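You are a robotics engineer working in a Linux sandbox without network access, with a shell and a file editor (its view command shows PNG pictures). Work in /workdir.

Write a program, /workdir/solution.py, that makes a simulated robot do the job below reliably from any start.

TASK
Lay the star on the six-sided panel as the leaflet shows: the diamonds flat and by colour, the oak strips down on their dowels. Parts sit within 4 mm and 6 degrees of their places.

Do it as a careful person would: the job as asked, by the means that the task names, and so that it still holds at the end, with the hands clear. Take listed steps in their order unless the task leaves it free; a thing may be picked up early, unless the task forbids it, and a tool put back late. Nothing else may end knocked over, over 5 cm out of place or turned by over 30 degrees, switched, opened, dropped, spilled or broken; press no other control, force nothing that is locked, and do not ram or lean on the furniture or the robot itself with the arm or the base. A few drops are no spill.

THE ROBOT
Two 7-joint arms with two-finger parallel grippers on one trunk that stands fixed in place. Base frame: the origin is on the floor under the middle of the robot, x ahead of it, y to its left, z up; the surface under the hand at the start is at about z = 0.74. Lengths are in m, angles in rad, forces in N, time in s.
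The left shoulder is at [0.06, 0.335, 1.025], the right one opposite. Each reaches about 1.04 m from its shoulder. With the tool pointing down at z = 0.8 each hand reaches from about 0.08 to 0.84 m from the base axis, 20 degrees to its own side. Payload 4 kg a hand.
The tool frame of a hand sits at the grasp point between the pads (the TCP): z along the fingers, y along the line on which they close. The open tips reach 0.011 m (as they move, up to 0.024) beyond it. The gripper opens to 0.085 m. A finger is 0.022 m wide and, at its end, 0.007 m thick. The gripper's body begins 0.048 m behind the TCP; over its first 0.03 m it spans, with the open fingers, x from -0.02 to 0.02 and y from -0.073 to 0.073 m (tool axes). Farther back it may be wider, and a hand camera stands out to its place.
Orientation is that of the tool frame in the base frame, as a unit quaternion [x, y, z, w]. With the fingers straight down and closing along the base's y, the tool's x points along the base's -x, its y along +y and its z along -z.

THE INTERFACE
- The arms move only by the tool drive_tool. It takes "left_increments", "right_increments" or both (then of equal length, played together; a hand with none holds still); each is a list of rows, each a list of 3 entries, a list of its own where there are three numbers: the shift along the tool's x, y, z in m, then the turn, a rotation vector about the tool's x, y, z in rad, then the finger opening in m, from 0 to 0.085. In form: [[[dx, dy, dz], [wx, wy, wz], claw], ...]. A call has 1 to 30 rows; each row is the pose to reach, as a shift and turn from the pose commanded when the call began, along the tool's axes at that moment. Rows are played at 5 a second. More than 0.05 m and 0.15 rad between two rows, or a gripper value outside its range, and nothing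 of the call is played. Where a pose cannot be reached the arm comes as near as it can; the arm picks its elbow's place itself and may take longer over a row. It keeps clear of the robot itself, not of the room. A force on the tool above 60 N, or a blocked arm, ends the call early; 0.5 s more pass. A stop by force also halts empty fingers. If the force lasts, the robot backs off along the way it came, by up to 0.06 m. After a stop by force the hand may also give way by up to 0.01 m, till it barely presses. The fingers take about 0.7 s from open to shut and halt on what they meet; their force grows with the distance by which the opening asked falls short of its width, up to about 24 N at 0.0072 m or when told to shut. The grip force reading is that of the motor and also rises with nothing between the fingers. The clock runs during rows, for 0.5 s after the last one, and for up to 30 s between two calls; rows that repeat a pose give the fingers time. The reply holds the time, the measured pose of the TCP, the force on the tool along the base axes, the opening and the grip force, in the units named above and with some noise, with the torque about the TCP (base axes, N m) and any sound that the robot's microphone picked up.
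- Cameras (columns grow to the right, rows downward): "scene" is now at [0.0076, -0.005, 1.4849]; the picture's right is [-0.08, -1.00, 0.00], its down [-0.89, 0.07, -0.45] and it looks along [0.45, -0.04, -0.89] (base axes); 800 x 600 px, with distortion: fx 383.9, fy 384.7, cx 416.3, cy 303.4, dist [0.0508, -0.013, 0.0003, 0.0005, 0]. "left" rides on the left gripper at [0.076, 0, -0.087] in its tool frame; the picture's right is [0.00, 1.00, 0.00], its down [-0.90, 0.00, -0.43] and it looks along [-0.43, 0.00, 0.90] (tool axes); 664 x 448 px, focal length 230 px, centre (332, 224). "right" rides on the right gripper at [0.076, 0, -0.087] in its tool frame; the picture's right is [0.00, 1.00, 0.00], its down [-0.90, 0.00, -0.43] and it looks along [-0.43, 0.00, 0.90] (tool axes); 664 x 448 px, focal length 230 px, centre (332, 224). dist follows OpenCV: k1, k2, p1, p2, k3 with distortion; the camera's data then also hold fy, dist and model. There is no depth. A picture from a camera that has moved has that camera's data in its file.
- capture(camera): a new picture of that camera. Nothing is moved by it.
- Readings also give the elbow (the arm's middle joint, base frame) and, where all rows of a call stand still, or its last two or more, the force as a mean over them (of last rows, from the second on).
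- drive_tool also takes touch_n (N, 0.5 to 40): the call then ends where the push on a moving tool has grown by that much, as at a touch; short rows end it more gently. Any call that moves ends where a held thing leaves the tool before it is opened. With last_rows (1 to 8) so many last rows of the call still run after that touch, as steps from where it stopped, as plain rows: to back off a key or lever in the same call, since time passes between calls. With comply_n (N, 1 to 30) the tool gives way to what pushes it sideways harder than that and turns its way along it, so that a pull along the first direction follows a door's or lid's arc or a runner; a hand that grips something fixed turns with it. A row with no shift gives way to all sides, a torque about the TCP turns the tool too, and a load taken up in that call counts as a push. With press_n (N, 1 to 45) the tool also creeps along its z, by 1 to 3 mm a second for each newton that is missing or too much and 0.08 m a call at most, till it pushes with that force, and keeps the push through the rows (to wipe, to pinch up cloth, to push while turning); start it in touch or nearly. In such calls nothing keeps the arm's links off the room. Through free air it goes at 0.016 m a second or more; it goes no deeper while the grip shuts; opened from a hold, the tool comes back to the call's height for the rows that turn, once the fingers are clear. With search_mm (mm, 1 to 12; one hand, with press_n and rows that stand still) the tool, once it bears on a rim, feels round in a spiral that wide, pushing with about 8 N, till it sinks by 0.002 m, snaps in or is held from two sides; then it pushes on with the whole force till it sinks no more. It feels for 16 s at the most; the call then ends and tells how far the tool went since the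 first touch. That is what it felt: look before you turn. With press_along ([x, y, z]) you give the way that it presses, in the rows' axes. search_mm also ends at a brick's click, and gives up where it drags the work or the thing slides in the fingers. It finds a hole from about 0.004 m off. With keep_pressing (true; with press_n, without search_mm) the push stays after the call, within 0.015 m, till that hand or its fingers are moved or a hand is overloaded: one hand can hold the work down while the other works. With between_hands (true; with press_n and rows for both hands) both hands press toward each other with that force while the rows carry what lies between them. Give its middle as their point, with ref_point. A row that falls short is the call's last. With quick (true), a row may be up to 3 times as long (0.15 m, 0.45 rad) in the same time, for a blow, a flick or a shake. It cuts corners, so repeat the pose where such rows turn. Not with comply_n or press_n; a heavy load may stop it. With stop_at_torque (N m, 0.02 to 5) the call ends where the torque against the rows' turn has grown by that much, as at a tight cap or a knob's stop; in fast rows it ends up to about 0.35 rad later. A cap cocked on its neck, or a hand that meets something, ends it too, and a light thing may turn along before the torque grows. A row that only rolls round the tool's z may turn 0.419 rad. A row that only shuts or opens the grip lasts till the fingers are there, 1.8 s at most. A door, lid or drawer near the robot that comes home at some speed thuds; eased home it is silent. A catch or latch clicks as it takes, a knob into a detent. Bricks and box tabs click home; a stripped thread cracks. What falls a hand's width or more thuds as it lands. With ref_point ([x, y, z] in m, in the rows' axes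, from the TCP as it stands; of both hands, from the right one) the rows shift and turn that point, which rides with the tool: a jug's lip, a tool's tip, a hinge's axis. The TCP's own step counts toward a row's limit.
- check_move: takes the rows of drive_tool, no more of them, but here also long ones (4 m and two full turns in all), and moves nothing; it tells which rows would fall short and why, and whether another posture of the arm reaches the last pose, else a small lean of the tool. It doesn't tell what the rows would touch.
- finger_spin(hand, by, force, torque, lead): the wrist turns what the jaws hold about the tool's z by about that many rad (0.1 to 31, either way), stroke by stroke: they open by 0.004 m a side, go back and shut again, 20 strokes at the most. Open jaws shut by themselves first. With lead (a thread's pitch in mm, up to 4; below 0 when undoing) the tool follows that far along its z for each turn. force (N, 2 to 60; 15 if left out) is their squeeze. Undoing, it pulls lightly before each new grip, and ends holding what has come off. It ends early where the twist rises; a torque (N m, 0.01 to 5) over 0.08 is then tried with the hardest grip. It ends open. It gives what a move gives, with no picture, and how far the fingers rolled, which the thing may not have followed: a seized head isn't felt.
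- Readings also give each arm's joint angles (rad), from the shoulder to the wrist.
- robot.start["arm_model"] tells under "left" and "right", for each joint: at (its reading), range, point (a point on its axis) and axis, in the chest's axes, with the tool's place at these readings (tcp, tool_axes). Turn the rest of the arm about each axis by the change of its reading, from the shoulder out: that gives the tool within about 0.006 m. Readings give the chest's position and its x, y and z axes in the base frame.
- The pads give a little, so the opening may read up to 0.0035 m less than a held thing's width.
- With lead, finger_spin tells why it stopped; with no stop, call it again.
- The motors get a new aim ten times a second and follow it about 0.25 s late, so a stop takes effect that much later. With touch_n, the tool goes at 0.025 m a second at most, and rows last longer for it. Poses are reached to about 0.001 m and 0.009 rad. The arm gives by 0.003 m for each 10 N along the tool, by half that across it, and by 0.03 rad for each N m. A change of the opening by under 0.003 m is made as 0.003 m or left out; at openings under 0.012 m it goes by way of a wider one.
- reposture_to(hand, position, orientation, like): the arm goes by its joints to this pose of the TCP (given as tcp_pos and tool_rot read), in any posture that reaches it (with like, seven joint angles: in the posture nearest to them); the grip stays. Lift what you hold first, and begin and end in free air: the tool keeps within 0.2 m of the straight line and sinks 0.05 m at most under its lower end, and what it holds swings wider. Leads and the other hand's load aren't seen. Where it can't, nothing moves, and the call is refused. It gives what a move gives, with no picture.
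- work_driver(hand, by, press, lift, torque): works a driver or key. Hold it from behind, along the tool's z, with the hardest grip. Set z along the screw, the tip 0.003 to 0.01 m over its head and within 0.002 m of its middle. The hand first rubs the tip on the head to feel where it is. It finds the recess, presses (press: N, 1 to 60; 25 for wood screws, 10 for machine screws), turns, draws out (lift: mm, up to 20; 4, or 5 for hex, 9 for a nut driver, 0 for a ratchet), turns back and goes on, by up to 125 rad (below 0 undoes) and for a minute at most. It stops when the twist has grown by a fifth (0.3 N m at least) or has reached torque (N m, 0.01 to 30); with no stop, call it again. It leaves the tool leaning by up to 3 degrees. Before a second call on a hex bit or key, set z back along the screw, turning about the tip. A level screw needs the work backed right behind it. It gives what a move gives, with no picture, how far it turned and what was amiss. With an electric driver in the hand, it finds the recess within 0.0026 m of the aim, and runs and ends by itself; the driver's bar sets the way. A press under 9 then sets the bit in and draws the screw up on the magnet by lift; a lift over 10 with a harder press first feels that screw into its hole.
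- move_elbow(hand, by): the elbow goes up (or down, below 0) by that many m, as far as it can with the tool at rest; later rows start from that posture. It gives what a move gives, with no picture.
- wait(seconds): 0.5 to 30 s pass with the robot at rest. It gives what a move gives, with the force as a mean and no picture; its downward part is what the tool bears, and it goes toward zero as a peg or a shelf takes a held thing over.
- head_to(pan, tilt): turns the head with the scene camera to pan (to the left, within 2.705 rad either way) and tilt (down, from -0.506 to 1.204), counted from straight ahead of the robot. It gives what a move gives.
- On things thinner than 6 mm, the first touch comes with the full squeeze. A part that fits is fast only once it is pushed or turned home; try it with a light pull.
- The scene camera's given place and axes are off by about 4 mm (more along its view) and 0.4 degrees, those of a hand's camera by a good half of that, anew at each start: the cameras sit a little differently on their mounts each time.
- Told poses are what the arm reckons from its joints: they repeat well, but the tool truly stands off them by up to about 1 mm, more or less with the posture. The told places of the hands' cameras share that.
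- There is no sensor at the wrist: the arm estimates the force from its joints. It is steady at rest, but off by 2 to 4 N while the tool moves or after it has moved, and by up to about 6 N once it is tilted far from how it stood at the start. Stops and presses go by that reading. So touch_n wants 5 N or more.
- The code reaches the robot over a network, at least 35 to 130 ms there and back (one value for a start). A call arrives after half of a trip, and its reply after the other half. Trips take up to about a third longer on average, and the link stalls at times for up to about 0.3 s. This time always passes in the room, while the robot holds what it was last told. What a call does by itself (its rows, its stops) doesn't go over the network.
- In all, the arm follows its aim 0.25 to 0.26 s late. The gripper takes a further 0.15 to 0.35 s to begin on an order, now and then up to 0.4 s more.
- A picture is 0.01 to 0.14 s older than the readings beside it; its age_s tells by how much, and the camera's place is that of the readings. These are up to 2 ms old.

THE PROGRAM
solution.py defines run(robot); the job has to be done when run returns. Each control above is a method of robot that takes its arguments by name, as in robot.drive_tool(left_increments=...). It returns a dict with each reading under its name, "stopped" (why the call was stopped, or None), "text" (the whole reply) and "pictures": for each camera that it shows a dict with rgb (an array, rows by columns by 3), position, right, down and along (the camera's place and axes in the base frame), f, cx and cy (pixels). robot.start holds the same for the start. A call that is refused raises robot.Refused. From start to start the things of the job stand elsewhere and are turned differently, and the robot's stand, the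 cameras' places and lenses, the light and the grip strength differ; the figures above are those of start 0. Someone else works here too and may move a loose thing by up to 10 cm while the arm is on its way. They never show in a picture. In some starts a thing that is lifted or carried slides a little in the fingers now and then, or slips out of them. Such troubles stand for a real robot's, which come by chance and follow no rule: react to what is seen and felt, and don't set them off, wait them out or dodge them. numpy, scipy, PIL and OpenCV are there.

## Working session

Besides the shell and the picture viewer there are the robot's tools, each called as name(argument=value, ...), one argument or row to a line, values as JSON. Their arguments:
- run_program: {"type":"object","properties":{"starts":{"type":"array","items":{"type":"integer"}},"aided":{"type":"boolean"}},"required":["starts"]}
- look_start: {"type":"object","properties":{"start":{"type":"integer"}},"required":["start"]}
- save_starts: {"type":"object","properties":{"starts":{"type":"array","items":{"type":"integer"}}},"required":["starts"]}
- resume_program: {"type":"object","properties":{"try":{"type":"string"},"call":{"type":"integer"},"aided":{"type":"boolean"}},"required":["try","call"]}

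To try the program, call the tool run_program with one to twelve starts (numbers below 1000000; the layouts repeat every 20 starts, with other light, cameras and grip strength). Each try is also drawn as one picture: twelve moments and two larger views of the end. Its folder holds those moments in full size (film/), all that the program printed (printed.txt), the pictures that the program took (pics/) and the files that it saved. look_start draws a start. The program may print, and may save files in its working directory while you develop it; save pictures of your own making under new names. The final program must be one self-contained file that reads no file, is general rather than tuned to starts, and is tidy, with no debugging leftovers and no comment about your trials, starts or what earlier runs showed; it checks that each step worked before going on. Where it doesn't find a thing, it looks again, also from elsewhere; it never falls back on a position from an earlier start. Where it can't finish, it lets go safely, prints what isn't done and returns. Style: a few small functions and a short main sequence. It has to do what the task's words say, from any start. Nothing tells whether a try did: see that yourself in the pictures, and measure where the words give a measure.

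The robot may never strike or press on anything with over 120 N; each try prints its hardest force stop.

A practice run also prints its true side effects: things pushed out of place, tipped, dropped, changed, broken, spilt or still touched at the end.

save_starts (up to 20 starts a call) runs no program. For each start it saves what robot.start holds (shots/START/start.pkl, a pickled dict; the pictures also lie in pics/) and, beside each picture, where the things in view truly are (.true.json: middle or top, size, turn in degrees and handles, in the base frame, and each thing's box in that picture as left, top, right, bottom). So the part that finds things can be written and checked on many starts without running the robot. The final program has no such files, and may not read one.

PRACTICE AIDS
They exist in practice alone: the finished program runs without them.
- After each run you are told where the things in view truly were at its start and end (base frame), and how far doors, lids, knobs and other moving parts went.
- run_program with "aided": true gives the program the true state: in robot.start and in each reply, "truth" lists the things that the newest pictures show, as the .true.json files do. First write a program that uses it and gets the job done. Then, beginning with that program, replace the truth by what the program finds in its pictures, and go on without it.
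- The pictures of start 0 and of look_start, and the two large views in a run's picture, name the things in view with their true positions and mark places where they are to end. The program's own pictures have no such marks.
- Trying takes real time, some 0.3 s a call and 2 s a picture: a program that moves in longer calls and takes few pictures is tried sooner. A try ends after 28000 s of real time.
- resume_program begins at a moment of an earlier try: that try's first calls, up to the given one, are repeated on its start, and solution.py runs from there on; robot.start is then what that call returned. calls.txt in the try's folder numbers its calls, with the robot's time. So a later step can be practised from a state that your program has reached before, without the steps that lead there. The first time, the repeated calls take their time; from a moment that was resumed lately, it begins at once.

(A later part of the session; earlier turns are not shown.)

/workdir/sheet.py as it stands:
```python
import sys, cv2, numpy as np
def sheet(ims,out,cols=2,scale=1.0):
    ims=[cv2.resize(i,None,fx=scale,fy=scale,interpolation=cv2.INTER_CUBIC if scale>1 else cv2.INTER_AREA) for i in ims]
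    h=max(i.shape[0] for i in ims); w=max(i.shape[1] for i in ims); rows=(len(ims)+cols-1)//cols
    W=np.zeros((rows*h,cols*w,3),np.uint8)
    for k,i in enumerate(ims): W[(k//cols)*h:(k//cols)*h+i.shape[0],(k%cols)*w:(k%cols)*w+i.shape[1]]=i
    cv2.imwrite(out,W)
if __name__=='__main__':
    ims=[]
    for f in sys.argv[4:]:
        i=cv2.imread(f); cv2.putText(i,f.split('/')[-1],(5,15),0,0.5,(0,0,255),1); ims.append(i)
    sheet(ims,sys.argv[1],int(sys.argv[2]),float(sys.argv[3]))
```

```bash
cd /workdir; cat src/c_parts.py src/d_hand.py
```

```text
# ---------------------------------------------------------------- telling how a part lies

@dataclass(eq=False)
class Part:
    kind: str
    pose: np.ndarray

    @property
    def shape(self):
        return shape_of(self.kind)

    @property
    def width(self):
        return THICK if self.kind == "oak" else 0.0408

    @property
    def roll(self):
        """The quarter turns about its length that bring the face now on top to +z."""
        return max((0, 90, 180, -90) if self.kind == "oak" else (0,), key=lambda angle: (self.pose @ frame(rx=angle))[2, 2])

    @property
    def upright(self):
        return self.pose @ frame(rx=self.roll)

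    @property
    def twins(self):
        """The poses that amount to the same."""
        return [self.pose] if self.kind == "oak" else [self.pose, self.pose @ frame(rz=180)]


def merit(fits):
    return (fits - 0.35).sum()


def best_fit(views, shape, guesses, spread, hiders=(), hops=8):
    """The best edge fit from several guesses and from hops around the leader."""
    dice = np.random.default_rng(0)
    trials = [fit_pose(views, shape, guess, spread, hiders, (8, 5, 3, 2)) for guess in guesses]
    for _ in range(hops):
        leader = max(trials, key=lambda trial: merit(trial[1]))[0]
        trials.append(fit_pose(views, shape, leader @ frame(*dice.normal(0, 0.6, 6) * spread), spread, hiders))
    return max(trials, key=lambda trial: merit(trial[1]))[0]


def shows(views, part, hiders=()):
    """Whether the part is really there, by its edges in every view and by the colour of its upper face."""
    fits = [fit_pose([view], part.shape, part.pose, np.full(6, 1e-4), hiders, (2,))[1] for view in views]
    face = apply(part.upright, part.shape.rim * [0.6, 0.6, 1])
    colour = np.concatenate([likeness(view.colours(face, hiders), view.grey, part.kind) for view in views])
    print('   shows', part.kind, [(len(f), round(float(f.sum() / max(len(f), 1)), 2)) for f in fits], len(colour), round(float(colour.sum() / max(len(colour), 1)), 2))  #DBG
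    return (all(fit.sum() >= 0.35 * len(fit) for fit in fits) and sum(map(np.sum, fits)) > 20
            and colour.sum() > 0.25 * len(colour))


def hole_marks(view, pose):
    """For each hole of a strip that should be in sight, how uneven the wood is there."""
    sight = apply(inv(pose), view.pose[:3, 3])
    patch = np.array([[(x, y, -THICK / 2) for x in np.linspace(-0.008, 0.008, 17)] for y in (-0.002, 0, 0.002)])
    for hole in apply(pose, [patch - [0.03, 0, 0], patch + [0.03, 0, 0]]):
        if -sight[2] > 0.2 * norm(sight) and view.sees(hole.reshape(-1, 3)).all():
            shade = np.log(view.sample(view.project(hole)).mean(-1) + 10)
            yield np.std(shade - np.linspace(shade[:, 0], shade[:, -1], 17).T)


def measure(views, part, hiders):
    """The exact pose of a part spotted in the first view, or None. A strip's -z is the face with the holes."""
    ray = part.pose[:3, 3] - views[0].pose[:3, 3]
    heights = [frame(*ray / ray[2] * rise) @ part.pose for rise in (0, -0.009, 0.009, 0.018, 0.027)]
    leans = frame(), frame(rx=22), frame(rx=-22), frame(ry=14), frame(ry=-14)
    turns = [frame(rx=angle) for angle in ((0, 90, 180, -90) if part.kind == "oak" else (0,))]
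    spread = np.array([0.003, 0.003, 0.004, 12, 6, 3])
    pose = best_fit(views, part.shape, [at @ lean for at in heights for lean in leans], spread, hiders)
    pose = best_fit(views, part.shape, [Part(part.kind, at).upright @ turn for at in (pose, part.pose) for turn in turns],
                    spread, hiders)

    def holes_below(side):
        marks = [mark for view in views for mark in hole_marks(view, side) if part.kind == "oak"]
        print('   holes', np.array(marks) * 100) if marks else 0  #DBG
        return sum(mark - (0.15 if side[2, 2] < -0.7 else 0.04) for mark in marks) + 0.001 * side[2, 2]

    found = Part(part.kind, max(pose, pose @ frame(ry=180), key=holes_below))
    print('  measure', part.kind, mm(found.upright), 'roll', found.roll)  #DBG
    return found.pose if shows(views, found, hiders) else None


# ---------------------------------------------------------------- moving

class Trouble(Exception):
    """A step did not work; the job looks again and retries."""


class Hand:
    def __init__(self, robot, side):
        self.robot, self.side, self.reply = robot, side, robot.start
        self.sign = 1 if side == "left" else -1
        self.shoulder = np.array([0.06, self.sign * 0.335, 1.025])
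        self.opening, self.mount, self.grey = 0.085, np.eye(4), np.ones(3)
        self.ready = False
        self.held = None    # the part between the fingers, posed in the tool's frame

    def read(self, name):
        return np.array(self.reply[f"{self.side}_{name}"])

    @property
    def pose(self):
        pose = frame(*self.read("tcp_pos"))
        pose[:3, :3] = Rotation.from_quat(self.read("tool_rot")).as_matrix()
        return pose

    def heading(self, pose):
        """The way the camera faces, counted within the wrist's one turn of travel."""
        return self.sign * ((self.sign * yaw_of(pose @ DOWN) + 60) % 360 - 60)

    def strain(self, pose):
        """How ill the pose suits the wrist, whose travel is shorter far out on the hand's own side."""
        turned = self.sign * self.heading(pose)
        spare = min(turned + 36 - 135 * max(self.sign * pose[1, 3] - 0.22, 0), 277 - turned)
        return abs(turned - 80) / 200 + max(20 - spare, 0) / 10 + 20 * (spare < 0)

    def lean(self, pose):
        """The turn towards the shoulder that the tool needs for the arm to reach this far."""
        inward = self.shoulder - apply(pose, [0, 0, 0.02])
        far, axis = norm(inward), np.cross(inward, pose[:3, 2])
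        cosines = -pose[:3, 2] @ inward / far, (far ** 2 + WRIST ** 2 - ARM ** 2) / (2 * far * WRIST)
        angle, allowed = np.degrees(np.arccos(np.clip(cosines, -1, 1)))
        return max(angle - allowed, 0) * axis / (norm(axis) + 1e-9)

    def reachable(self, pose):
        pads = apply(pose, [0, 0, 0.02])
        return frame(*pads, *self.lean(pose)) @ frame(*-pads) @ pose

    def path(self, goals, step):
        """Poses along straight lines through the goals, never turning through the wrist's stop."""
        def unwrapped(pose):
            heading = self.heading(pose)
            return np.r_[pose[:3, 3], numbers(frame(rz=-heading) @ pose @ DOWN)[3:], heading]

        corners, poses = [unwrapped(pose) for pose in (self.pose, *map(self.reachable, goals))], []
        for start, end in zip(corners, corners[1:]):
            way = end - start
            count = int(max(norm(way[:3]) / step, (norm(way[3:6]) + abs(way[6])) / 7.5)) + 1
            poses += [frame(*p[:3], rz=p[6]) @ frame(0, 0, 0, *p[3:6]) @ DOWN
                      for p in np.linspace(start, end, count + 1)[1:]]
        return poses

    def move(self, *goals, step=0.04, dwell=1, **options):
        """Drives through the goals, leaning where they are far; False if the hand was stopped or fell short."""
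        origin, poses = self.pose, self.path(goals, step)
        poses += poses[-1:] * dwell
        for chunk in np.array_split(np.array(poses), (len(poses) + 22) // 23):
            rows = [numbers(inv(origin) @ pose) for pose in chunk]
            rows = [[row[:3].tolist(), np.radians(row[3:]).tolist(), float(self.opening)] for row in rows]
            self.reply = self.robot.drive_tool(**{f"{self.side}_increments": rows}, **options)
            origin = chunk[-1]
            left_over = numbers(inv(self.pose) @ origin)
            if self.reply["stopped"] or norm(left_over[:3]) > 0.008 or norm(left_over[3:]) > 3:
                log_short(self, origin, options)  #DBG
                return False
        return True

    def grip(self, opening):
        self.opening = opening
        self.move(self.pose, dwell=4)

    def holds(self):
        return self.opening == 0 and self.read("width") > 0.008

    def look(self):
        """A view from the hand's camera, placed by the tool so that both share the arm's error."""
        picture = self.robot.capture(camera=self.side)["pictures"][self.side]
        picture = dict(picture, position=apply(self.pose, CAMERA_PLACE))
        keep(picture, self)  #DBG
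        return View(picture, self.mount, self.grey, self.pose, float(self.read("width")))
```

```bash
cd /workdir; cat src/e_bench.py
```

```text
# ---------------------------------------------------------------- the work place

def strip_at(angle):
    return Part("oak", frame(rz=angle) @ frame(0.0913, 0, THICK / 2, rz=-90))


def star_at(kind, angle):
    return Part(kind, frame(rz=angle) @ frame(0.0415, 0, THICK / 2))


def cream_at(angle):
    return Part("cream", frame(rz=angle) @ frame(0.0719, 0, THICK / 2, rz=90))


# The leaflet's steps 2 to 7, in the panel's frame; angles count to the left from the far side.
LEAFLET = [
    strip_at(0), strip_at(60), strip_at(-60),
    cream_at(30), cream_at(-30),
    star_at("teal", 0), star_at("orange", 60), star_at("blue", -60),
    cream_at(90), cream_at(-90), star_at("blue", 120), star_at("orange", -120), star_at("teal", 180),
    cream_at(150), cream_at(-150),
    strip_at(120), strip_at(-120), strip_at(180),
]
KIT = Counter(place.kind for place in LEAFLET)
DOWELS = np.array([apply(place.pose, [x, 0, -0.003]) for place in LEAFLET if place.kind == "oak" for x in (-0.03, 0.03)])


class Bench:
    """The hands, and what is known of the panel, the parts laid on it and the loose ones."""

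    def __init__(self, robot):
        self.robot = robot
        self.hands = [Hand(robot, "left"), Hand(robot, "right")]
        self.hand = self.hands[0]                       # the one at work
        self.home = self.panel = frame(0.55, 0, 0.76)   # the work area, until the panel is seen
        self.pressed = []                               # places of the leaflet where a part was felt to be down
        self.laid = []                                  # those of them where it was then seen to sit well
        self.loose = []
        self.visits = []                                # where the hands have gone for a part; what is still there waits
        self.best, self.setbacks = -1, 0                # the most parts laid so far, and the rounds since

    def next_place(self):
        return next((place for place in LEAFLET if place not in self.laid), None)

    def missing(self):
        """The kinds of which a part is unaccounted for."""
        return list(KIT - Counter(part.kind for part in [*self.laid, *self.loose]))

    def on_panel(self, part):
        return apart(part.pose, self.panel) < 0.13

    def visits_to(self, part):
        return sum(apart(part.pose, pose) < 0.025 for pose in self.visits)

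    def strays(self):
        """The loose parts on the panel, the topmost first, but for sightings that have often come to nothing."""
        parts = [part for part in self.loose if self.on_panel(part) and self.visits_to(part) < 6]
        return sorted(parts, key=lambda part: -part.pose[2, 3])

    def built(self, margin=-0.0005, but=None):
        """The panel and its parts as (shape, pose, margin)."""
        return [(PANEL, self.panel, margin)] + [(place.shape, self.panel @ place.pose, margin)
                                                for place in self.laid if place is not but]

    def clearance(self, points, but=None):
        """How far the points stay from everything known, dowels included."""
        gaps = [part.shape.distance(part.pose, points).min() for part in self.loose if part is not but]
        gaps += [shape.distance(pose, points).min() for shape, pose, _ in self.built()]
        return min(*gaps, norm(points[:, None] - apply(self.panel, DOWELS), axis=2).min() - 0.004)

    def above(self, x, y, height, heading):
        """A tool pose pointing down, counted from where the panel first lay."""
        return frame(*self.home[:3, 3] + [x, y, height], rz=heading) @ DOWN


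def travel(bench, hand, goal):
    """Up, across and down, turning only well clear of the leaflet."""
    def passing(pose, back):
        pose = pose.copy()
        pose[2, 3] = max(pose[2, 3], bench.home[2, 3] + 0.067)
        pose[0, 3] = min(pose[0, 3], bench.home[0, 3] + 0.1) if back else pose[0, 3]
        return pose

    turning = abs(hand.heading(goal) - hand.heading(hand.pose)) > 25
    stops = [hand.pose]
    for pose in passing(hand.pose, False), passing(hand.pose, turning), passing(goal, turning), passing(goal, False):
        if norm(pose - stops[-1]) > 0.003 and norm(pose - goal) > 0.003:
            stops.append(pose)
    if not hand.move(*stops[1:], goal, step=0.03 if hand.held else 0.045, dwell=3):
        raise Trouble("the part slipped out" if hand.held and not hand.holds() else "the hand did not arrive")


def withdraw(hand):
    """Draws the fingers straight back from whatever they were at, and brings the tool upright."""
    back = hand.pose @ frame(z=-0.02)
    hand.move(back, levelled(frame(z=0.02) @ back @ DOWN) @ DOWN, step=0.015)


def park(bench, hand):
    rest = bench.above(-0.05, hand.sign * 0.42, 0.22, hand.sign * 60)
    if norm(hand.pose - rest) > 0.1:
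        travel(bench, hand, rest)


def take_turn(bench, hand):
    for other in bench.hands:
        if other is not hand:
            park(bench, other)
    bench.hand = hand
    return hand


def look_from(bench, hand, stops):
    """A view from each of these tool poses, the nearest first."""
    views = []
    for stop in sorted(stops, key=lambda pose: apart(pose, hand.pose)):
        travel(bench, hand, stop)
        views.append(hand.look())
    return views


# ---------------------------------------------------------------- finding the panel and the parts

def sight_panel(view, centre, half):
    """The rough pose of the panel, or None."""
    found = spot(view, ["panel"], centre, half, cell=0.003)
    print('panel score', found and found[0][0])  #DBG
    return found[0][2] if found and found[0][0] > 0.45 else None


def find_panel(bench):
    """Looks for the bare panel with the head, both hands out of the way."""
    for hand in bench.hands:
        park(bench, hand)
    for pan in 0.0, 0.45, -0.45:
        bench.robot.head_to(pan=pan, tilt=1.05)
        pose = sight_panel(View(bench.robot.capture(camera="scene")["pictures"]["scene"]), bench.home[:3, 3], 0.4)
        if pose is not None:
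            bench.home = bench.panel = pose
            return
    raise Trouble("the panel is not in sight")


def calibrate(bench, hand):
    """Learns the panel's height by touch and, from three sides of it, where the camera really sits and its grey."""
    views, guess = [], bench.panel.copy()
    hand.opening = 0.0
    for heading in hand.sign * np.array([210, 100, -10]):
        over = frame(*bench.panel[:3, 3], rz=heading)
        if len(views) == 1:
            travel(bench, hand, over @ frame(z=0.045) @ DOWN)
            if hand.move(hand.pose @ frame(z=0.035), step=0.0015, touch_n=6):
                raise Trouble("the panel was not felt")
            guess[2, 3] = hand.pose[2, 3] - tip_reach(0)
        views += look_from(bench, hand, [over @ frame(0.04, 0, 0.11) @ DOWN])
    sights = [(view, PANEL, lambda x, told=view.told: inv(told @ frame(*x[6:])) @ guess @ frame(*x[:6]), ())
              for view in views]
    x, fits = fit_edges(sights, [0.01, 0.01, 1e-5, 0.03, 0.03, 3] + [0.004] * 3 + [0.4] * 3, (20, 12, 8, 4, 2, 2))
    print('calibrated', hand.side, mm(guess @ frame(*x[:6])), mm(frame(*x[6:])), fits.mean())  #DBG
    if fits.sum() <= 0.75 * len(fits):
        raise Trouble("the panel's outline was not clear")
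    bench.home = bench.panel = guess @ frame(*x[:6])
    mat = apply(bench.panel, PANEL.rim * [1.17, 1.17, 1])
    grey = np.median(np.concatenate([view.colours(mat, bench.built()) for view in views]), axis=0)
    hand.mount, hand.grey, hand.ready = frame(*x[6:]), grey / grey[1], True
    print('grey', grey)  #DBG


def track_panel(bench, views):
    """Refits the panel, with the strips on it, searching more widely if it has moved."""
    pieces = [Part("panel", np.eye(4))] + [place for place in bench.laid if place.kind == "oak"]
    hiders, start = bench.built(-0.0015), bench.panel
    for wide in range(3):
        if wide == 2:
            start = sight_panel(views[0], bench.panel[:3, 3], 0.25)
            if start is None:
                break
        level = frame(*start[:2, 3], bench.home[2, 3], rz=yaw_of(start))
        sights = [(view, piece.shape, lambda x, seen=inv(view.pose) @ level, at=piece.pose: seen @ frame(*x) @ at, hiders)
                  for view in views for piece in pieces]
        spread = [0.008, 0.008, 0.0006, 0.1, 0.1, 3] if wide else [0.002, 0.002, 0.0006, 0.1, 0.1, 0.7]
        x, fits = fit_edges(sights, spread, (20, 12, 8, 4, 2.5, 2) if wide else (5, 3, 2, 2))
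        print('  panel', mm(level @ frame(*x)), len(fits), round(fits.sum() / max(len(fits), 1), 2))  #DBG
        if fits.sum() > max(30, 0.4 * len(fits)):
            bench.panel = level @ frame(*x)
            return
    raise Trouble("the panel is not where it was")


def enter(bench, spotted):
    """Enters spotted parts among the loose ones, leaving out echoes and laid parts, and returns them."""
    def overlap(a, b):
        return a.kind == b.kind and (apart(a.pose, b.pose) < 0.03 or b.shape.distance(b.pose, a.pose[:3, 3]) < 0.002)

    def is_laid(part):
        pose = inv(bench.panel) @ part.pose
        return any(place.kind == part.kind and apart(pose, place.pose) < 0.02 and abs(pose[:3, 0] @ place.pose[:3, 0]) > 0.95
                   for place in bench.laid)

    fresh = []
    for score, kind, pose in sorted(spotted, key=lambda item: -item[0]):
        if score > 0.27 and not any(overlap(Part(kind, pose), other) for other in fresh):
            fresh.append(Part(kind, pose))
            print('   spot', kind, round(float(score), 2), mm(pose)[[0, 1, 2, 5]]) if not is_laid(fresh[-1]) and not any(overlap(fresh[-1], o) for o in bench.loose) else 0  #DBG
    fresh = [part for part in fresh if not is_laid(part)]
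    bench.loose = fresh + [old for old in bench.loose if not any(overlap(old, part) for part in fresh)]
    return fresh


def note_parts(bench, view, centre, half, sought=()):
    """Notes the parts that this view shows on the board and, of the kinds sought or missing, on the panel."""
    covered = [(PANEL, bench.panel @ frame(z=0.012), 0)]
    fresh = enter(bench, spot(view, KIT, [*centre, bench.home[2, 3] + 0.002], half, covered))
    kinds = sorted({*sought, *bench.missing()})
    raised = [item for rise in (0.014, 0.023, 0.032) for item in spot(view, kinds, bench.panel[:3, 3] + [0, 0, rise], 0.17)]
    fresh += enter(bench, [item for item in raised if apart(item[2], bench.panel) < 0.14])
    return [part for part in fresh if part in bench.loose]


def survey(bench, hand, x=0.0, y=0.25):
    """Looks over the hand's side of the table from two places."""
    for ahead in 0.09, -0.04:
        travel(bench, hand, bench.above(x + ahead + 0.04, hand.sign * y, 0.2, hand.sign * 5))
        note_parts(bench, hand.look(), bench.home[:2, 3] + [x + ahead - 0.03, hand.sign * y], 0.26)


def misfit(place, pose):
    """How far a part's worst corner is from its place on the panel: sideways, and in height."""
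    offs = min((apply(pose, place.shape.corners) - apply(twin, place.shape.corners) for twin in place.twins), key=norm)
    return norm(offs[:, :2], axis=1).max(), abs(offs[:, 2]).max()


def sits_well(bench, views, place):
    """Whether the views show a part of the right kind lying flat in this place."""
    hiders, spread = bench.built(but=place), np.array([0.002, 0.002, 0.002, 1.5, 1.5, 2])
    shifts = (0, 0), (0.007, 0), (-0.007, 0), (0, 0.006), (0, -0.006)
    pose = best_fit(views, place.shape, [bench.panel @ place.pose @ frame(*shift) for shift in shifts], spread, hiders, 0)
    sideways, upwards = misfit(place, inv(bench.panel) @ pose)
    print('  placed', LEAFLET.index(place), place.kind, mm(inv(bench.panel @ place.pose) @ pose), np.array([sideways, upwards]) * 1e3, end='')  #DBG
    return shows(views, Part(place.kind, pose), hiders) and sideways < 0.0036 and upwards < 0.0065


def review(bench, hand):
    """Looks at the panel from two sides and notes which places are well filled; anything else on it is loose."""
    withdraw(hand)
    hand.opening = 0.085
    over = frame(*bench.panel[:3, 3], rz=hand.sign * np.clip(hand.sign * hand.heading(hand.pose), 0, 240))
    views = look_from(bench, hand, [over @ frame(0.035, side, 0.13) @ DOWN for side in (-0.055, 0.055)])
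    track_panel(bench, views)
    bench.loose = [part for part in bench.loose if not bench.on_panel(part)]
    bench.laid = bench.pressed
    bench.laid = [place for place in bench.pressed if sits_well(bench, views, place)]
    if len(bench.laid) > bench.best:
        bench.best, bench.setbacks = len(bench.laid), 0
    if bench.setbacks or bench.missing():
        note_parts(bench, views[bench.setbacks % 2], bench.panel[:2, 3], 0.24, KIT if bench.setbacks else ())
```

```bash
cd /workdir; cat src/f_handling.py
```

```text
# ---------------------------------------------------------------- picking up

GRIP_DEPTH = 0.007      # fingers take a part by its upper half, so that they can stay above its neighbours
PLAY = 0.011            # how much wider than the part they open
LEVEL = 5               # a part that is tilted more is first laid flat on the board
HOVER = 0.034           # a carried part's height over the panel


def fingertips(width):
    return np.concatenate([finger.points for finger in fingers(width)[:4]])


def choose_grasp(bench, hand, part):
    """The tool pose across the part that best suits the fingers, the camera and the arm, and the fingers' room."""
    place, tips, options = bench.next_place(), fingertips(part.width + PLAY), []
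    dice = np.random.default_rng(bench.setbacks)    # after repeated setbacks, other ways get their chance
    angles, shifts = ((0, 180), (0, 0.015, -0.015)) if part.kind == "oak" else ((30, -30, 150, -150), (0, 0.008, -0.008))
    depth = GRIP_DEPTH - 0.001 * bool(part.roll)
    for angle, shift in product(angles, shifts):
        hold = frame(rz=angle) @ frame(shift, 0, THICK / 2 - depth + tip_reach(part.width)) @ DOWN
        square = levelled(part.upright, 30) @ hold
        lean = norm(hand.lean(square))
        grasp = hand.reachable(square) @ frame(z=0.004 * ramp(lean, 4, 16))    # a slanting grip goes deeper
        room = bench.clearance(apply(grasp, tips), part)
        camera_ahead = apply(grasp, CAMERA_PLACE)[0] - bench.home[0, 3]
        cost = 1e3 * max(0.003 - room, 0) + 50 * abs(shift) + 40 * max(camera_ahead - 0.17, 0)
        cost += 0.2 * lean + hand.strain(grasp)
        if part.kind == place.kind and not part.roll:
            cost += min(hand.strain(bench.panel @ twin @ hold) for twin in place.twins)
        options.append((cost + dice.uniform(0, 1.5) * (bench.setbacks > 1), grasp, room))
    print('  grasp', np.array(min(o[0] for o in options)), hand.heading(min(options, key=lambda o: o[0])[1]).round(), min(options, key=lambda o: o[0])[2].round(4), mm(inv(part.upright) @ min(options, key=lambda o: o[0])[1] @ DOWN))  #DBG
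    return min(options, key=lambda option: option[0])[1:]


def inspect(bench, hand, part):
    """Finds the part afresh and measures it from two sides, ending with the open fingers over it."""
    heading = hand.heading(choose_grasp(bench, hand, part)[0])
    aside = 0.085 * (1 if np.sin(np.radians(heading)) > 0 else -1)
    hand.opening = part.width + PLAY
    bench.loose.remove(part)
    views = look_from(bench, hand, [frame(*part.pose[:3, 3], rz=heading) @ frame(0.03, aside, 0.105) @ DOWN])
    fresh = note_parts(bench, views[0], part.pose[:2, 3], 0.17, [part.kind] if bench.on_panel(part) else [])
    near = [other for other in fresh if other.kind == part.kind and apart(other.pose, part.pose) < 0.06]
    if not near:
        raise Trouble("the part is not where it was")
    found = min(near, key=lambda other: apart(other.pose, part.pose))
    views += look_from(bench, hand, [choose_grasp(bench, hand, found)[0] @ frame(z=-0.048)])
    pose = measure(views, found, bench.built())
    if pose is None:
        raise Trouble("the part could not be made out")
    found.pose = pose
    if tilt_of(found.upright) < 3:
        found.pose = levelled(found.upright) @ frame(rx=-found.roll)
    elif tilt_of(found.upright) > LEVEL:
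        found.pose = found.upright    # which face is up is judged once it has been laid flat
    return found


def pick(bench, hand, part, grasp):
    travel(bench, hand, grasp @ frame(z=-0.035))
    hand.move(grasp, step=0.004, touch_n=8)
    if (inv(hand.pose) @ part.pose)[2, 3] > tip_reach(part.width) + 0.0035:
        raise Trouble("the fingers met something")
    hand.grip(0.0)
    excess = hand.read("width") - part.width
    print('  gripped', hand.read('width'), mm(inv(grasp) @ hand.pose))  #DBG
    if not -0.004 < excess < 0.007:
        hand.grip(part.width + PLAY)
        raise Trouble("the fingers missed the part")
    bench.loose.remove(part)
    seat = inv(hand.pose) @ part.pose
    face = max(part.shape.normals @ seat[:3, :3].T, key=lambda normal: normal[1])
    seat[:3, :3], seat[1, 3] = Rotation.align_vectors([0, 1, 0], face)[0].as_matrix() @ seat[:3, :3], 0
    hand.held = Part(part.kind, seat)
    if excess > 0.001:
        raise Trouble("the part is held askew")


def check_hold(hand, views):
    """Measures how the part now sits between the pads; it counts as turned only where that fits clearly better."""
    held, trials = hand.held, []
    middle, eye = frame(*held.pose[:3, 3]), inv(views[0].pose) @ views[0].tool
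    for x, z, pitch in (0, 0, 0), (0.006, 0, 0), (-0.006, 0, 0), (0, 0.004, 0), (0, 0, 1), (0, 0, 10), (0, 0, -10):
        def seat(change, start=middle @ frame(x, 0, z, ry=pitch)):
            return start @ frame(*change) @ inv(middle) @ held.pose

        sights = [(view, held.shape, lambda change: eye @ seat(change), ()) for view in views]
        change, fits = fit_edges(sights, [0.004, 0.0005, 0.0015, 0.2, 5 if pitch else 0.2, 0.4], (7, 4, 2.5, 2))
        trials.append((merit(fits) - 0.08 * len(fits) * bool(pitch), seat(change)))
    pose = max(trials, key=lambda trial: trial[0])[1]
    print('  hold', mm(inv(middle) @ pose @ inv(held.pose) @ middle), 'z', round(held.pose[2, 3] * 1e3, 1), np.array([t[0] for t in trials]), hand.read('width'), end='')  #DBG
    if not hand.holds() or not shows(views[-1:], Part(held.kind, hand.pose @ pose)):
        raise Trouble("the part does not sit in the fingers as it should")
    held.pose = pose
    for view in views:
        view.hiders.append((held.shape, view.tool @ pose, 0.001))


# ---------------------------------------------------------------- putting down

def release(hand):
    """Lets go, and returns the part as it was left."""
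    part = Part(hand.held.kind, hand.pose @ hand.held.pose)
    hand.grip(min(hand.read("width") + 0.007, 0.085))
    hand.held = None
    return part


def aim(bench, hand, place):
    """Looks past the held part from both sides, and returns the tool pose that seats it in its place."""
    def seating():
        tool = min((bench.panel @ twin @ inv(hand.held.pose) for twin in place.twins), key=hand.strain)
        lowest = apply(inv(bench.panel) @ tool, fingertips(place.width))[:, 2].min()
        if tilt_of(tool @ DOWN) > 12 or lowest < 0.004:
            raise Trouble("the part needs a better grip")
        if norm(hand.lean(frame(z=0.02) @ tool)) > 0:
            raise Trouble("the place is out of this hand's reach")
        return tool

    views = look_from(bench, hand, [frame(z=HOVER) @ seating() @ frame(y=aside) for aside in (-0.025, 0.025)])
    check_hold(hand, views)
    track_panel(bench, views)
    return seating()


def lower(bench, hand, place, seated):
    """Brings the part down a little short of its place, slides it home and feels for the way in; True once it is in."""
    outward = 0.003 * place.pose[:3, 1] if place.kind == "oak" else [-0.004, 0, 0]
    short = frame(*bench.panel[:3, :3] @ outward)
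    tips = apply(seated, fingertips(place.width))
    entry = frame(z=max(DOWEL_HEIGHT, bench.panel[2, 3] + THICK - tips[:, 2].min()) + 0.003) @ seated
    allowed = 0.012 if bench.clearance(tips) < 0.001 else 0.003    # the fingers may come to rest on the neighbours
    hand.move(frame(z=0.024) @ short @ seated, step=0.005, dwell=2)
    if not hand.move(short @ entry, entry, step=0.002, touch_n=8):
        print('  blocked', mm(inv(seated) @ hand.pose))  #DBG
        return False
    around = [apply(frame(rz=angle), [0.0016, 0, 0]) for angle in (90, 270, 30, 210, 150, 330) if place.kind == "oak"]
    for shift in [(0, 0, 0), *around]:
        hand.move(entry @ frame(*shift), step=0.004, dwell=3)
        hand.move(frame(z=-0.002) @ seated @ frame(*shift), step=0.0015, touch_n=8)
        print('  down', np.array(shift[:2]) * 1e3, mm(inv(seated) @ hand.pose), 'entry', round((entry - seated)[2, 3] * 1e3, 1), allowed)  #DBG
        if hand.pose[2, 3] - seated[2, 3] < allowed:
            return hand.holds()
    return False


def press_down(bench, hand, place):
    """Presses on the part at this place with the shut fingers, and notes whether it is right down."""
    over = frame(*apply(bench.panel @ place.pose, [0, 0, THICK / 2 + tip_reach(0)]), rz=hand.heading(hand.pose)) @ DOWN
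    hand.move(over @ frame(z=-0.02), step=0.01)
    hand.grip(0.0)
    hand.move(over @ frame(z=0.003), step=0.003, touch_n=6)
    hand.move(hand.pose, dwell=4, press_n=12)
    print('  pressed', round((hand.pose[2, 3] - over[2, 3]) * 1e3, 2))  #DBG
    bench.pressed = [other for other in bench.pressed if other is not place]
    if abs(hand.pose[2, 3] - over[2, 3]) > 0.003:
        raise Trouble("the part is not down")
    bench.pressed.append(place)


def lay(bench, hand, place):
    if not any(lower(bench, hand, place, aim(bench, hand, place)) for _ in range(2)):
        raise Trouble("the part would not go down")
    hand.move(hand.pose @ frame(z=-0.001))
    release(hand)
    press_down(bench, hand, place)


def drag(bench, hand, part, goal):
    """Slides a part towards a level pose with the fingertips pressed on its top."""
    start = levelled(part.upright)
    over = min((start @ frame(z=THICK / 2 + tip_reach(0.02), rz=turn) @ DOWN for turn in (90, -90)), key=hand.strain)
    way = (goal - start)[:2, 3]
    way *= 1 + 0.0015 / (norm(way) + 0.0005)    # the fingers give a little before the part follows
    hand.opening = 0.02 * (part.kind != "oak")
    travel(bench, hand, over @ frame(z=-0.025))
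    if hand.move(over @ frame(z=0.01), step=0.002, touch_n=6):
        raise Trouble("the part was not felt")
    print('  drag', way * 1e3, yaw_of(inv(start) @ goal))  #DBG
    hand.move(frame(*way) @ hand.pose @ frame(rz=-yaw_of(inv(start) @ goal)), step=0.002, press_n=6)
    part.pose = frame(*way) @ part.pose


def put_down(bench, hand):
    """Lowers whatever the hand holds until it rests, and lets go."""
    lowest = bench.home[2, 3] - 0.025 - (hand.pose @ hand.held.pose)[2, 3]
    hand.move(frame(z=lowest) @ hand.pose, step=0.003, touch_n=6)
    bench.loose.append(release(hand))


def set_aside(bench, hand):
    """Lays the held part on a roomy spot of the board. A strip that lay on its side or its back is set down
    tipped past its balance, so that it falls a quarter turn towards its holes."""
    roll = Part(hand.held.kind, DOWN @ hand.held.pose).roll
    seat = hand.held.pose @ frame(rx=roll)
    tipped = frame(rz=yaw_of(DOWN @ seat), z=-0.004) @ frame(rx=np.clip(roll, -51.5, 51.5))
    tools = [bench.above(x, hand.sign * y, 0, hand.sign * heading) @ DOWN @ tipped @ inv(seat)
             for x in np.arange(-0.09, 0.1, 0.02) for y in np.arange(0.2, 0.37, 0.02) for heading in (10, 90, 180)]
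    bulk = np.r_[apply(seat, hand.held.shape.points * [1, 2, 1]), fingertips(hand.held.width), PALM.points]

    def cost(tool):
        spot = Part(hand.held.kind, tool @ seat)
        return (hand.strain(tool) + 10 * abs(tool[0, 2]) + 3 * norm(tool[:2, 3]) + 0.3 * bench.visits_to(spot)
                - 150 * min(bench.clearance(apply(tool, bulk)), 0.02))

    print('  aside', roll, mm(min(tools, key=cost) @ DOWN), bench.clearance(apply(min(tools, key=cost), bulk)))  #DBG
    travel(bench, hand, frame(z=0.03) @ min(tools, key=cost))
    put_down(bench, hand)
```

```bash
cd /workdir; cat src/g_main.py src/dev.py; cat exp1.py; cat summ.py
```

```text
# ---------------------------------------------------------------- the job

def effort(bench, hand, part):
    """How ill it suits this hand to fetch the part and to lay it in the next place."""
    place = bench.panel @ bench.next_place().pose
    fetch, put = (frame(*pose[:2, 3], bench.home[2, 3] + 0.06) @ DOWN for pose in (part.pose, place))
    across = [max(hand.sign * (bench.home - pose)[1, 3], 0) for pose in (fetch, put)]
    return (norm(fetch[:3, 3] - hand.shoulder) + 0.1 * norm(hand.lean(fetch)) + 2 * hand.lean(put).any()
            + 3 * across[0] + across[1] + 0.05 * (hand is not bench.hand) + 0.25 * bench.visits_to(part))


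def next_job(bench):
    """A hand and the topmost stray on the panel, else the handiest part for the next place; looks around for one."""
    for area in (0, 0.25), (0, 0.06), (-0.08, 0.42), (0.06, 0.42), None:
        parts = bench.strays()[:1] or [part for part in bench.loose if part.kind == bench.next_place().kind]
        if parts:
            return min(product(bench.hands, parts), key=lambda job: effort(bench, *job))
        for hand in bench.hands if area else ():
            survey(bench, take_turn(bench, hand), *area)
    raise Trouble(f"no loose {bench.next_place().kind} part is in sight")


def nudge_home(bench, hand, part):
    """Slides a part that lies flat and close to a place of its own into it; False if there is no such place."""
    pose = inv(bench.panel) @ part.pose
    for place in [*bench.pressed, bench.next_place()]:
        sideways, upwards = misfit(place, pose)
        if place.kind == part.kind and sideways < (0.006 if part.kind == "oak" else 0.016) and upwards < 0.0065:
            drag(bench, hand, part, bench.panel @ min(place.twins, key=lambda twin: norm(twin - pose)))
            press_down(bench, hand, place)
            return True
    return False


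def handle(bench, hand, part):
    """Does with one loose part what it needs next: a nudge, more room, or picking up and, if it is ready, its place."""
    bench.visits.append(part.pose)
    part, place = inspect(bench, take_turn(bench, hand), part), bench.next_place()
    if nudge_home(bench, hand, part):
        return
    if part.roll and not bench.on_panel(part) and bench.visits_to(part) < 5:
        bench.visits += [part.pose] * 5    # turning it over takes room, so any other strip comes first
        return
    grasp, room = choose_grasp(bench, hand, part)
    if room < -0.001:
        shifts = [frame(rz=angle) @ frame(-0.015, rz=-angle) for angle in range(0, 360, 30)]
        rim = apply(part.upright, part.shape.rim)
        drag(bench, hand, part, max(shifts, key=lambda s: bench.clearance(apply(s, rim), part)) @ levelled(part.upright))
        return
    pick(bench, hand, part, grasp)
    if part.kind == place.kind and tilt_of(part.pose) <= LEVEL and not bench.strays():
        lay(bench, hand, place)


def free_hand(bench, hand):
    """Sets aside a part that is still held; one that has slipped out is noted where it fell."""
    if hand.held:
        hand.grip(0.0)
        if hand.holds():
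            set_aside(bench, hand)
        else:
            bench.loose.append(Part(hand.held.kind, frame(*hand.pose[:2, 3], bench.home[2, 3] - 0.004)))
            hand.held = None


def advance(bench):
    """Checks what has been done so far and takes the next step; True once all is in place."""
    for hand in bench.hands:
        if not hand.ready:
            find_panel(bench)
            calibrate(bench, take_turn(bench, hand))
            survey(bench, hand)
    free_hand(bench, bench.hand)
    review(bench, bench.hand)
    if bench.next_place() is None:
        return True
    log_round(bench)  #DBG
    handle(bench, *next_job(bench))
    return False


def finish(bench):
    """Lets go, takes the hands away and tells what is left undone."""
    for hand in bench.hands:
        with suppress(Trouble, bench.robot.Refused):
            if hand.held:
                put_down(bench, hand)
            park(bench, hand)
    undone = Counter(place.kind for place in LEAFLET if place not in bench.laid)
    print(f"Not laid: {dict(undone)}" if undone else "The star is laid.")


def run(robot):
    bench = Bench(robot)
    while bench.setbacks < 12:
        bench.setbacks += 1
        try:
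            if advance(bench):
                break
        except (Trouble, robot.Refused) as trouble:
            print(f"Looking again: {trouble}")
    finish(bench)


import pickle, time
np.set_printoptions(precision=2, suppress=True, linewidth=190)
KEPT, BENCH = [], []
def mm(T): return numbers(T) * [1e3, 1e3, 1e3, 1, 1, 1]
def keep(picture, hand):
    KEPT.append(({k: v for k, v in picture.items() if k != 'rgb'}, hand.mount, hand.grey, hand.pose, float(hand.read('width')), hand.side))
    print('  view', len(KEPT) - 1, hand.side, hand.reply['time_s'])
    pickle.dump(KEPT, open('views.pkl', 'wb'))
def log_short(hand, goal, options):
    why = hand.reply['stopped'] or 'FELL SHORT'
    if 'as much as was asked' not in why and not ('press_n' in options and why == 'FELL SHORT'):
        print('   SHORT', hand.side, hand.reply['time_s'], mm(hand.pose @ DOWN), mm(inv(hand.pose) @ goal), hand.read('wrist_force'), hand.read('joint angles'), hand.read('width'), why[:100])
def log_round(bench):
    place = bench.next_place()
    print('ROUND place', LEAFLET.index(place), place.kind, 'laid', len(bench.laid), 'loose', len(bench.loose), 'missing', bench.missing(), 't', bench.hand.reply['time_s'], 'cpu', round(time.process_time()), bench.hand.read('joint angles'))
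    BENCH.append(dict(view=len(KEPT), home=bench.home, panel=bench.panel, laid=[LEAFLET.index(p) for p in bench.laid], tried=[LEAFLET.index(p) for p in bench.pressed],
                      loose=[(p.kind, p.pose) for p in bench.loose], side=bench.hand.side, cams=[(h.mount, h.grey) for h in bench.hands]))
    pickle.dump(BENCH, open('bench.pkl', 'wb'))

def restore(robot, run, k):
    st = pickle.load(open(f'/workdir/runs/{run}/bench.pkl', 'rb'))[k]
    bench = Bench(robot)
    bench.home, bench.panel = st['home'], st['panel']
    bench.laid = [LEAFLET[i] for i in st['laid']]
    bench.pressed = [LEAFLET[i] for i in st['tried']]
    bench.loose = [Part(*p) for p in st['loose']]
    for h, (m, g) in zip(bench.hands, st['cams']):
        h.mount, h.grey, h.ready = m, g, True
        h.opening = float(np.clip(h.read('width'), 0, 0.085))
    bench.hand = bench.hands[st['side'] == 'right']
    return bench
import sys,glob,re
for d in sorted(glob.glob(f'runs/{sys.argv[1]}_*'),key=lambda d:int(d.split('start')[1])):
    t=open(d+'/printed.txt').read().splitlines()
    r=[l for l in t if l.startswith('ROUND')]
    last=r[-1] if r else ''
    print('==',d,'rounds',len(r),last[last.find(' t '):last.find('[',last.find(' t '))],'|',t[-1][:100])
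    cur=''
    for i,l in enumerate(t):
        if l.startswith('ROUND'): cur=' '.join(l.split()[2:4])
        if l.startswith('Looking') : print('   ',i+1,cur,'::',l[15:120])
        elif 'drag' in l or 'roll 90' in l or 'roll -90' in l or 'roll 180' in l or 'FELL' in l or 'Error' in l: print('   ',i+1,cur,'::',l.strip()[:150])
```

View /workdir/start0/pics/000_scene.png

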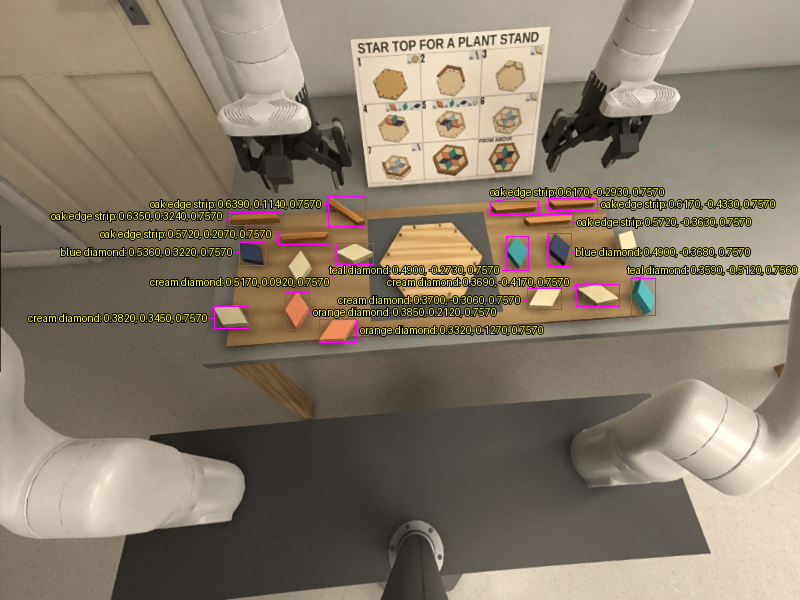

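```bash
cd /workdir; cat dbg.py; cat ed.py; ls runs; cat exp2.py; python3 summ.py 011 | cut -c1-150 | head -80
```

```text
import cv2, glob, pickle, numpy as np
from sheet import sheet
import lib as L
def views(run):
    kept=pickle.load(open(f'runs/{run}/views.pkl','rb'))
    files=[f for f in sorted(glob.glob(f'runs/{run}/pics/*.png'),key=lambda f:int(f.split('/')[-1].split('_')[0])) if '/000_' not in f and 'scene' not in f]
    files=files[len(files)-len(kept):] if len(files)>=len(kept) else files
    out=[]
    for f,(meta,mount,grey,tool,width,side) in zip(files,kept):
        rgb=cv2.imread(f)[...,::-1].copy()
        v=L.View(dict(meta,rgb=rgb),mount,grey,tool,width); v.rgb=rgb; v.tool=tool; v.width=width; v.side=side; v.mount=mount
        out.append(v)
    return out
def draw(view, items=(), k=2, region=None):
    x0,y0,x1,y1=region or (0,0,664,448)
    im=cv2.resize(view.rgb[y0:y1,x0:x1,::-1],None,fx=k,fy=k,interpolation=cv2.INTER_CUBIC)
    for shape,pose,*rest in items:
        eye=(np.linalg.inv(pose)@view.pose)[:3,3]; vis=((shape.normals@eye-shape.offsets)[shape.faces]>0).any(1)
        P=L.apply(pose,shape.points[vis]); P=P[view.sees(P)]
        for p in view.project(P): cv2.circle(im,tuple(((p-[x0,y0]+.5)*k).astype(int)),1,(255,0,255),-1)
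    return im
def crop(view, shape, pose, size=300, pad=14, dots=True):
    uv=view.project(L.apply(pose,shape.corners)); lo=np.maximum(uv.min(0)-pad,0).astype(int); hi=np.minimum(uv.max(0)+pad,view.rgb.shape[1::-1]).astype(int)
    if (hi-lo).min()<3: return np.zeros((10,10,3),np.uint8)
    return draw(view,[(shape,pose)] if dots else [],size/max(hi-lo),(*lo,*hi))
def sub(path, old, new, count=1):
    s=open('/workdir/src/'+path).read()
    assert old in s, (path, old)
    open('/workdir/src/'+path,'w').write(s.replace(old,new,count))
002_start0
003_start0
004_start0
005_start0
006_start5
006_start6
007_start6
008_start6
009_start6
010_start6
011_start12
011_start14
011_start17
011_start3
011_start5
011_start6
012_start3
013_start3
014_start3
015_start5
016_start5
017_start5
018_start5
019_start5

def run(robot):
    global GRIP_DEPTH
    bench = restore(robot, '011_start5', 2)
    hand = take_turn(bench, bench.hands[0])
    near = lambda x, y: min(bench.loose, key=lambda p: apart(p.pose, frame(x, y)))
    bench.loose.remove(near(0.49, 0.267)); bench.loose.remove(near(0.385, 0.267)); bench.laid += [LEAFLET[3], LEAFLET[6]]
    part = inspect(bench, hand, near(0.669, 0.291))
    for k in range(8):
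        GRIP_DEPTH = 0.008 if k % 2 else 0.007
        if not part.roll:
            part.pose = part.pose @ frame(rx=90 if k % 4 else -90)
        print('TIP', k, 'roll', part.roll)
        pick(bench, hand, part, choose_grasp(bench, hand, part)[0])
        set_aside(bench, hand)
        print('   left at', mm(bench.loose[-1].pose)[:3])
        withdraw(hand)
        part = inspect(bench, hand, bench.loose[-1])
== runs/011_start3 rounds 24  t 778.8 cpu 112  | Not laid: {'blue': 2, 'cream': 4, 'orange': 1, 'teal': 1, 'oak': 3}
    55 0 oak :: SHORT right 121.1 [626.4   72.   813.1   -0.13  -0.13 -89.84] [ 0.57  0.65 -9.1  -0.16  0.16  0.  ] [ 0.6 -0.6  0.1] [ 0.54  1.19 -0.3
    98 1 oak :: the part would not go down
    164 2 oak :: SHORT right 302.5 [ 580.5    -9.8   814.1    -0.31   -0.16 -151.04] [ 0.09  0.38 -8.   -0.06  0.22  0.  ] [ 0.7 -0.9 -1. ] [ 0.54  0.
    195 4 cream :: SHORT right 347.1 [740.7  -97.8  870.6   -0.12  -0.23 -35.02] [-6.91  5.27 -0.67 -0.04  0.25 -0.02] [1.2 0.5 1.2] [ 0.32  1.35 -0.3
    196 4 cream :: the hand did not arrive
    257 0 oak :: the part is not where it was
    301 5 teal :: drag [0.1  1.33] 0.06532524151588684
    348 5 teal :: drag [16.45  0.  ] -3.710357895131852e-17
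    369 5 teal :: drag [-1.58 -1.42] -0.07563856230025036
    390 5 teal :: drag [-3.21  0.24] 0.13402581065273697
    411 5 teal :: drag [1.91 1.18] 0.44523199701550376
    433 5 teal :: drag [-1.7   0.05] 0.7943718534179557
    455 7 blue :: drag [-14.25  -8.23] 1.0938001810170933e-15
    499 5 teal :: drag [-0.9  -1.44] 0.3840489418902412
    522 5 teal :: the fingers missed the part
    544 5 teal :: drag [-1.33 -2.13] -0.19429655983656827
    565 6 orange :: drag [ 1.01 -3.  ] -0.8731284054344278
== runs/011_start5 rounds 16  t 640.9 cpu 49  | Not laid: {'oak': 4, 'cream': 6, 'teal': 2, 'orange': 2, 'blue': 2}
    42 0 oak :: the part is not where it was
    64 0 oak :: SHORT right 135.2 [576.4   72.1  812.5   -0.13   0.13 -89.6 ] [ 0.3   0.34 -8.    0.   -0.   -0.  ] [-1.2 -1.1  0. ] [ 0.51  1.08 -0.4
    87 1 oak :: SHORT right 173.6 [530.5  151.7  811.5    0.12  -0.23 -30.27] [-0.31  0.35 -9.3  -0.11  0.03  0.  ] [-1.6  1.4 -1.2] [ 0.61  1.16 -0.6
    101 2 oak :: measure oak [669.5  291.5  748.25  -1.38  -0.7   97.36] roll -90
    118 2 oak :: measure oak [474.34 313.76 755.76   1.14  -0.06  10.15] roll -90
    135 2 oak :: measure oak [475.25 309.4  755.13  -3.74   0.02  10.26] roll -90
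    152 2 oak :: measure oak [475.88 309.77 756.29  -3.07  -0.19  10.16] roll -90
    173 0 oak :: drag [-0.7  -1.54] 0.3657711084090723
    187 2 oak :: measure oak [474.66 315.67 756.11   3.55  -0.13  10.42] roll -90
    204 2 oak :: measure oak [475.54 308.24 755.46  -4.32  -0.57  10.15] roll -90
    221 2 oak :: measure oak [ 484.74  311.67  755.06    2.12   -7.05 -169.46] roll 90
    241 0 oak :: drag [-1.62 -0.28] 0.2617079058768286
    255 2 oak :: measure oak [464.85 315.08 756.     3.3   -0.17   9.73] roll -90
    272 2 oak :: measure oak [475.66 307.32 756.27  -4.03  -0.91   9.74] roll -90
    289 2 oak :: measure oak [475.13 309.68 755.91  -6.91  -1.48  10.39] roll -90
    306 2 oak :: measure oak [475.52 310.03 755.91  -0.19  -0.22   9.95] roll -90
== runs/011_start6 rounds 24  t 753.9 cpu 106  | Not laid: {'oak': 4, 'cream': 4, 'blue': 1, 'orange': 1, 'teal': 1}
    77 0 oak :: SHORT left 158.8 [577.5  -77.4  811.8   -0.13  -0.    89.6 ] [ 0.37 -0.31 -8.6  -0.08 -0.24  0.  ] [ 0.1  1.1 -1. ] [ 0.55  1.07 -0.3 
    85 1 oak :: the part is not where it was
    136 2 oak :: SHORT left 264.4 [ 533.   -156.7   812.     -0.16   -0.   -150.09] [-0.38  0.2  -8.5  -0.14  0.08 -0.11] [-0.4  1.2 -1.8] [ 0.88  1.1
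    247 5 teal :: drag [0.87 2.55] 0.3168235357333755
    268 5 teal :: drag [ -8.23 -14.25] 8.514211220172925e-16
    312 8 cream :: the part is not where it was
    364 2 oak :: the part slipped out
    387 0 oak :: drag [-2.38 -1.28] 0.28520173620324124
    410 0 oak :: drag [0.59 0.74] 0.06298928084064584
    435 0 oak :: drag [16.45  0.  ] -5.299589011079597e-17
    450 8 cream :: the part is not where it was
    474 2 oak :: drag [ -8.23 -14.25] -1.714446886155668e-15
    497 8 cream :: the hand did not arrive
    521 0 oak :: the part was not felt
    543 5 teal :: drag [-0.54 -1.91] -0.7412969154646422
    567 1 oak :: drag [1.07 1.4 ] 0.16398885503590763
    590 0 oak :: drag [-16.45   0.  ] -1.4946080445327272e-16
== runs/011_start12 rounds 15  t 349.6 cpu 46  | Not laid: {'oak': 5, 'cream': 6, 'teal': 2, 'orange': 2, 'blue': 2}
    50 0 oak :: the part could not be made out
    92 0 oak :: SHORT left 174.5 [626.3   20.7  811.8   -0.13  -0.25  89.35] [ 0.38 -0.53 -8.4   0.08  0.08 -0.  ] [-0.6 -0.9 -1.2] [ 0.26  1.1  -0.66
    107 1 oak :: the part could not be made out
    122 1 oak :: the part could not be made out
    135 1 oak :: measure oak [ 709.16 -142.37  753.09  -16.76   14.07  -99.44] roll -90
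    138 1 oak :: SHORT right 211.8 [ 717.4  -140.7   828.7    -7.19    6.01  -99.98] [ 0.75 14.18 17.11 10.82 -1.88  0.32] [ 0.  -1.6  0. ] [ 0.26  1.
    139 1 oak :: the hand did not arrive
    140 1 oak :: SHORT right 212.7 [ 716.7  -140.5   837.1    -6.93    6.01 -100.15] [  0.18   1.93 -11.78   0.15  -0.19  -0.15] [-0.1 -0.9  1. ] [ 0.
    156 1 oak :: SHORT right 224.9 [ 715.9  -148.8   827.5    -7.46    5.89 -100.22] [ 6.67 13.99 15.71 10.64 -2.17  0.34] [-0.6 -0.6  1.2] [ 0.23  1.
    157 1 oak :: the hand did not arrive
    170 1 oak :: measure oak [ 708.93 -143.33  752.72  -16.12   15.1   -99.09] roll -90
    173 1 oak :: SHORT right 238.4 [ 717.7  -140.3   827.8    -6.67    6.4   -99.98] [-1.85 14.17 16.69 11.19 -1.47  0.01] [ 0.  -0.1  0.7] [ 0.25  1.
    174 1 oak :: the hand did not arrive
    175 1 oak :: SHORT right 239.4 [ 718.1  -140.4   837.4    -6.53    6.4   -99.99] [  0.19   0.95 -10.44   0.07  -0.09   0.01] [ 0.5 -1.9  0.7] [ 0.
    188 1 oak :: measure oak [ 709.1  -142.69  753.21  -16.7    14.6   -99.35] roll -90
    191 1 oak :: SHORT right 251.9 [ 717.6  -139.8   827.4    -6.93    6.01 -100.15] [-0.88 14.23 15.83 11.28 -1.75  0.09] [-0.5 -0.4  0.3] [ 0.26  1.
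    192 1 oak :: the hand did not arrive
    193 1 oak :: SHORT right 252.8 [ 718.5  -140.4   837.3    -6.66    5.75 -100.23] [  0.66   0.44 -10.07   0.33  -0.04  -0.07] [ 0.1 -0.2  0.4] [ 0.
    209 1 oak :: SHORT right 265.4 [ 718.7  -141.3   827.8    -6.93    5.88  -99.99] [-1.7  12.34 15.75 11.04 -2.24  0.51] [ 0.8 -2.7  1.3] [ 0.26  1.
    210 1 oak :: the hand did not arrive
    211 1 oak :: SHORT right 266.3 [ 717.9  -141.6   837.3    -6.79    6.01  -99.9 ] [  0.68   2.03 -10.7   -0.01  -0.16   0.1 ] [-0.8 -1.3  1. ] [ 0.
    224 1 oak :: measure oak [ 708.87 -144.44  752.66  -16.26   14.89  -99.23] roll -90
    227 1 oak :: SHORT right 278.8 [ 718.4  -140.4   827.6    -6.67    6.54 -100.14] [-2.77 13.55 16.62 11.04 -1.77  0.02] [ 0.2 -1.2  0.9] [ 0.25  1.
    228 1 oak :: the hand did not arrive
    229 1 oak :: SHORT right 279.8 [ 717.8  -141.3   836.4    -6.67    6.54 -100.14] [  1.12   1.67 -11.36  -0.    -0.    -0.  ] [ 1.1 -1.7 -0.8] [ 0.
    247 1 oak :: SHORT right 292.1 [ 718.2  -141.2   827.6    -6.8     5.75 -100.16] [-1.42 12.46 15.85 10.7  -2.63  0.54] [ 0.5 -1.9  1.1] [ 0.25  1.
```

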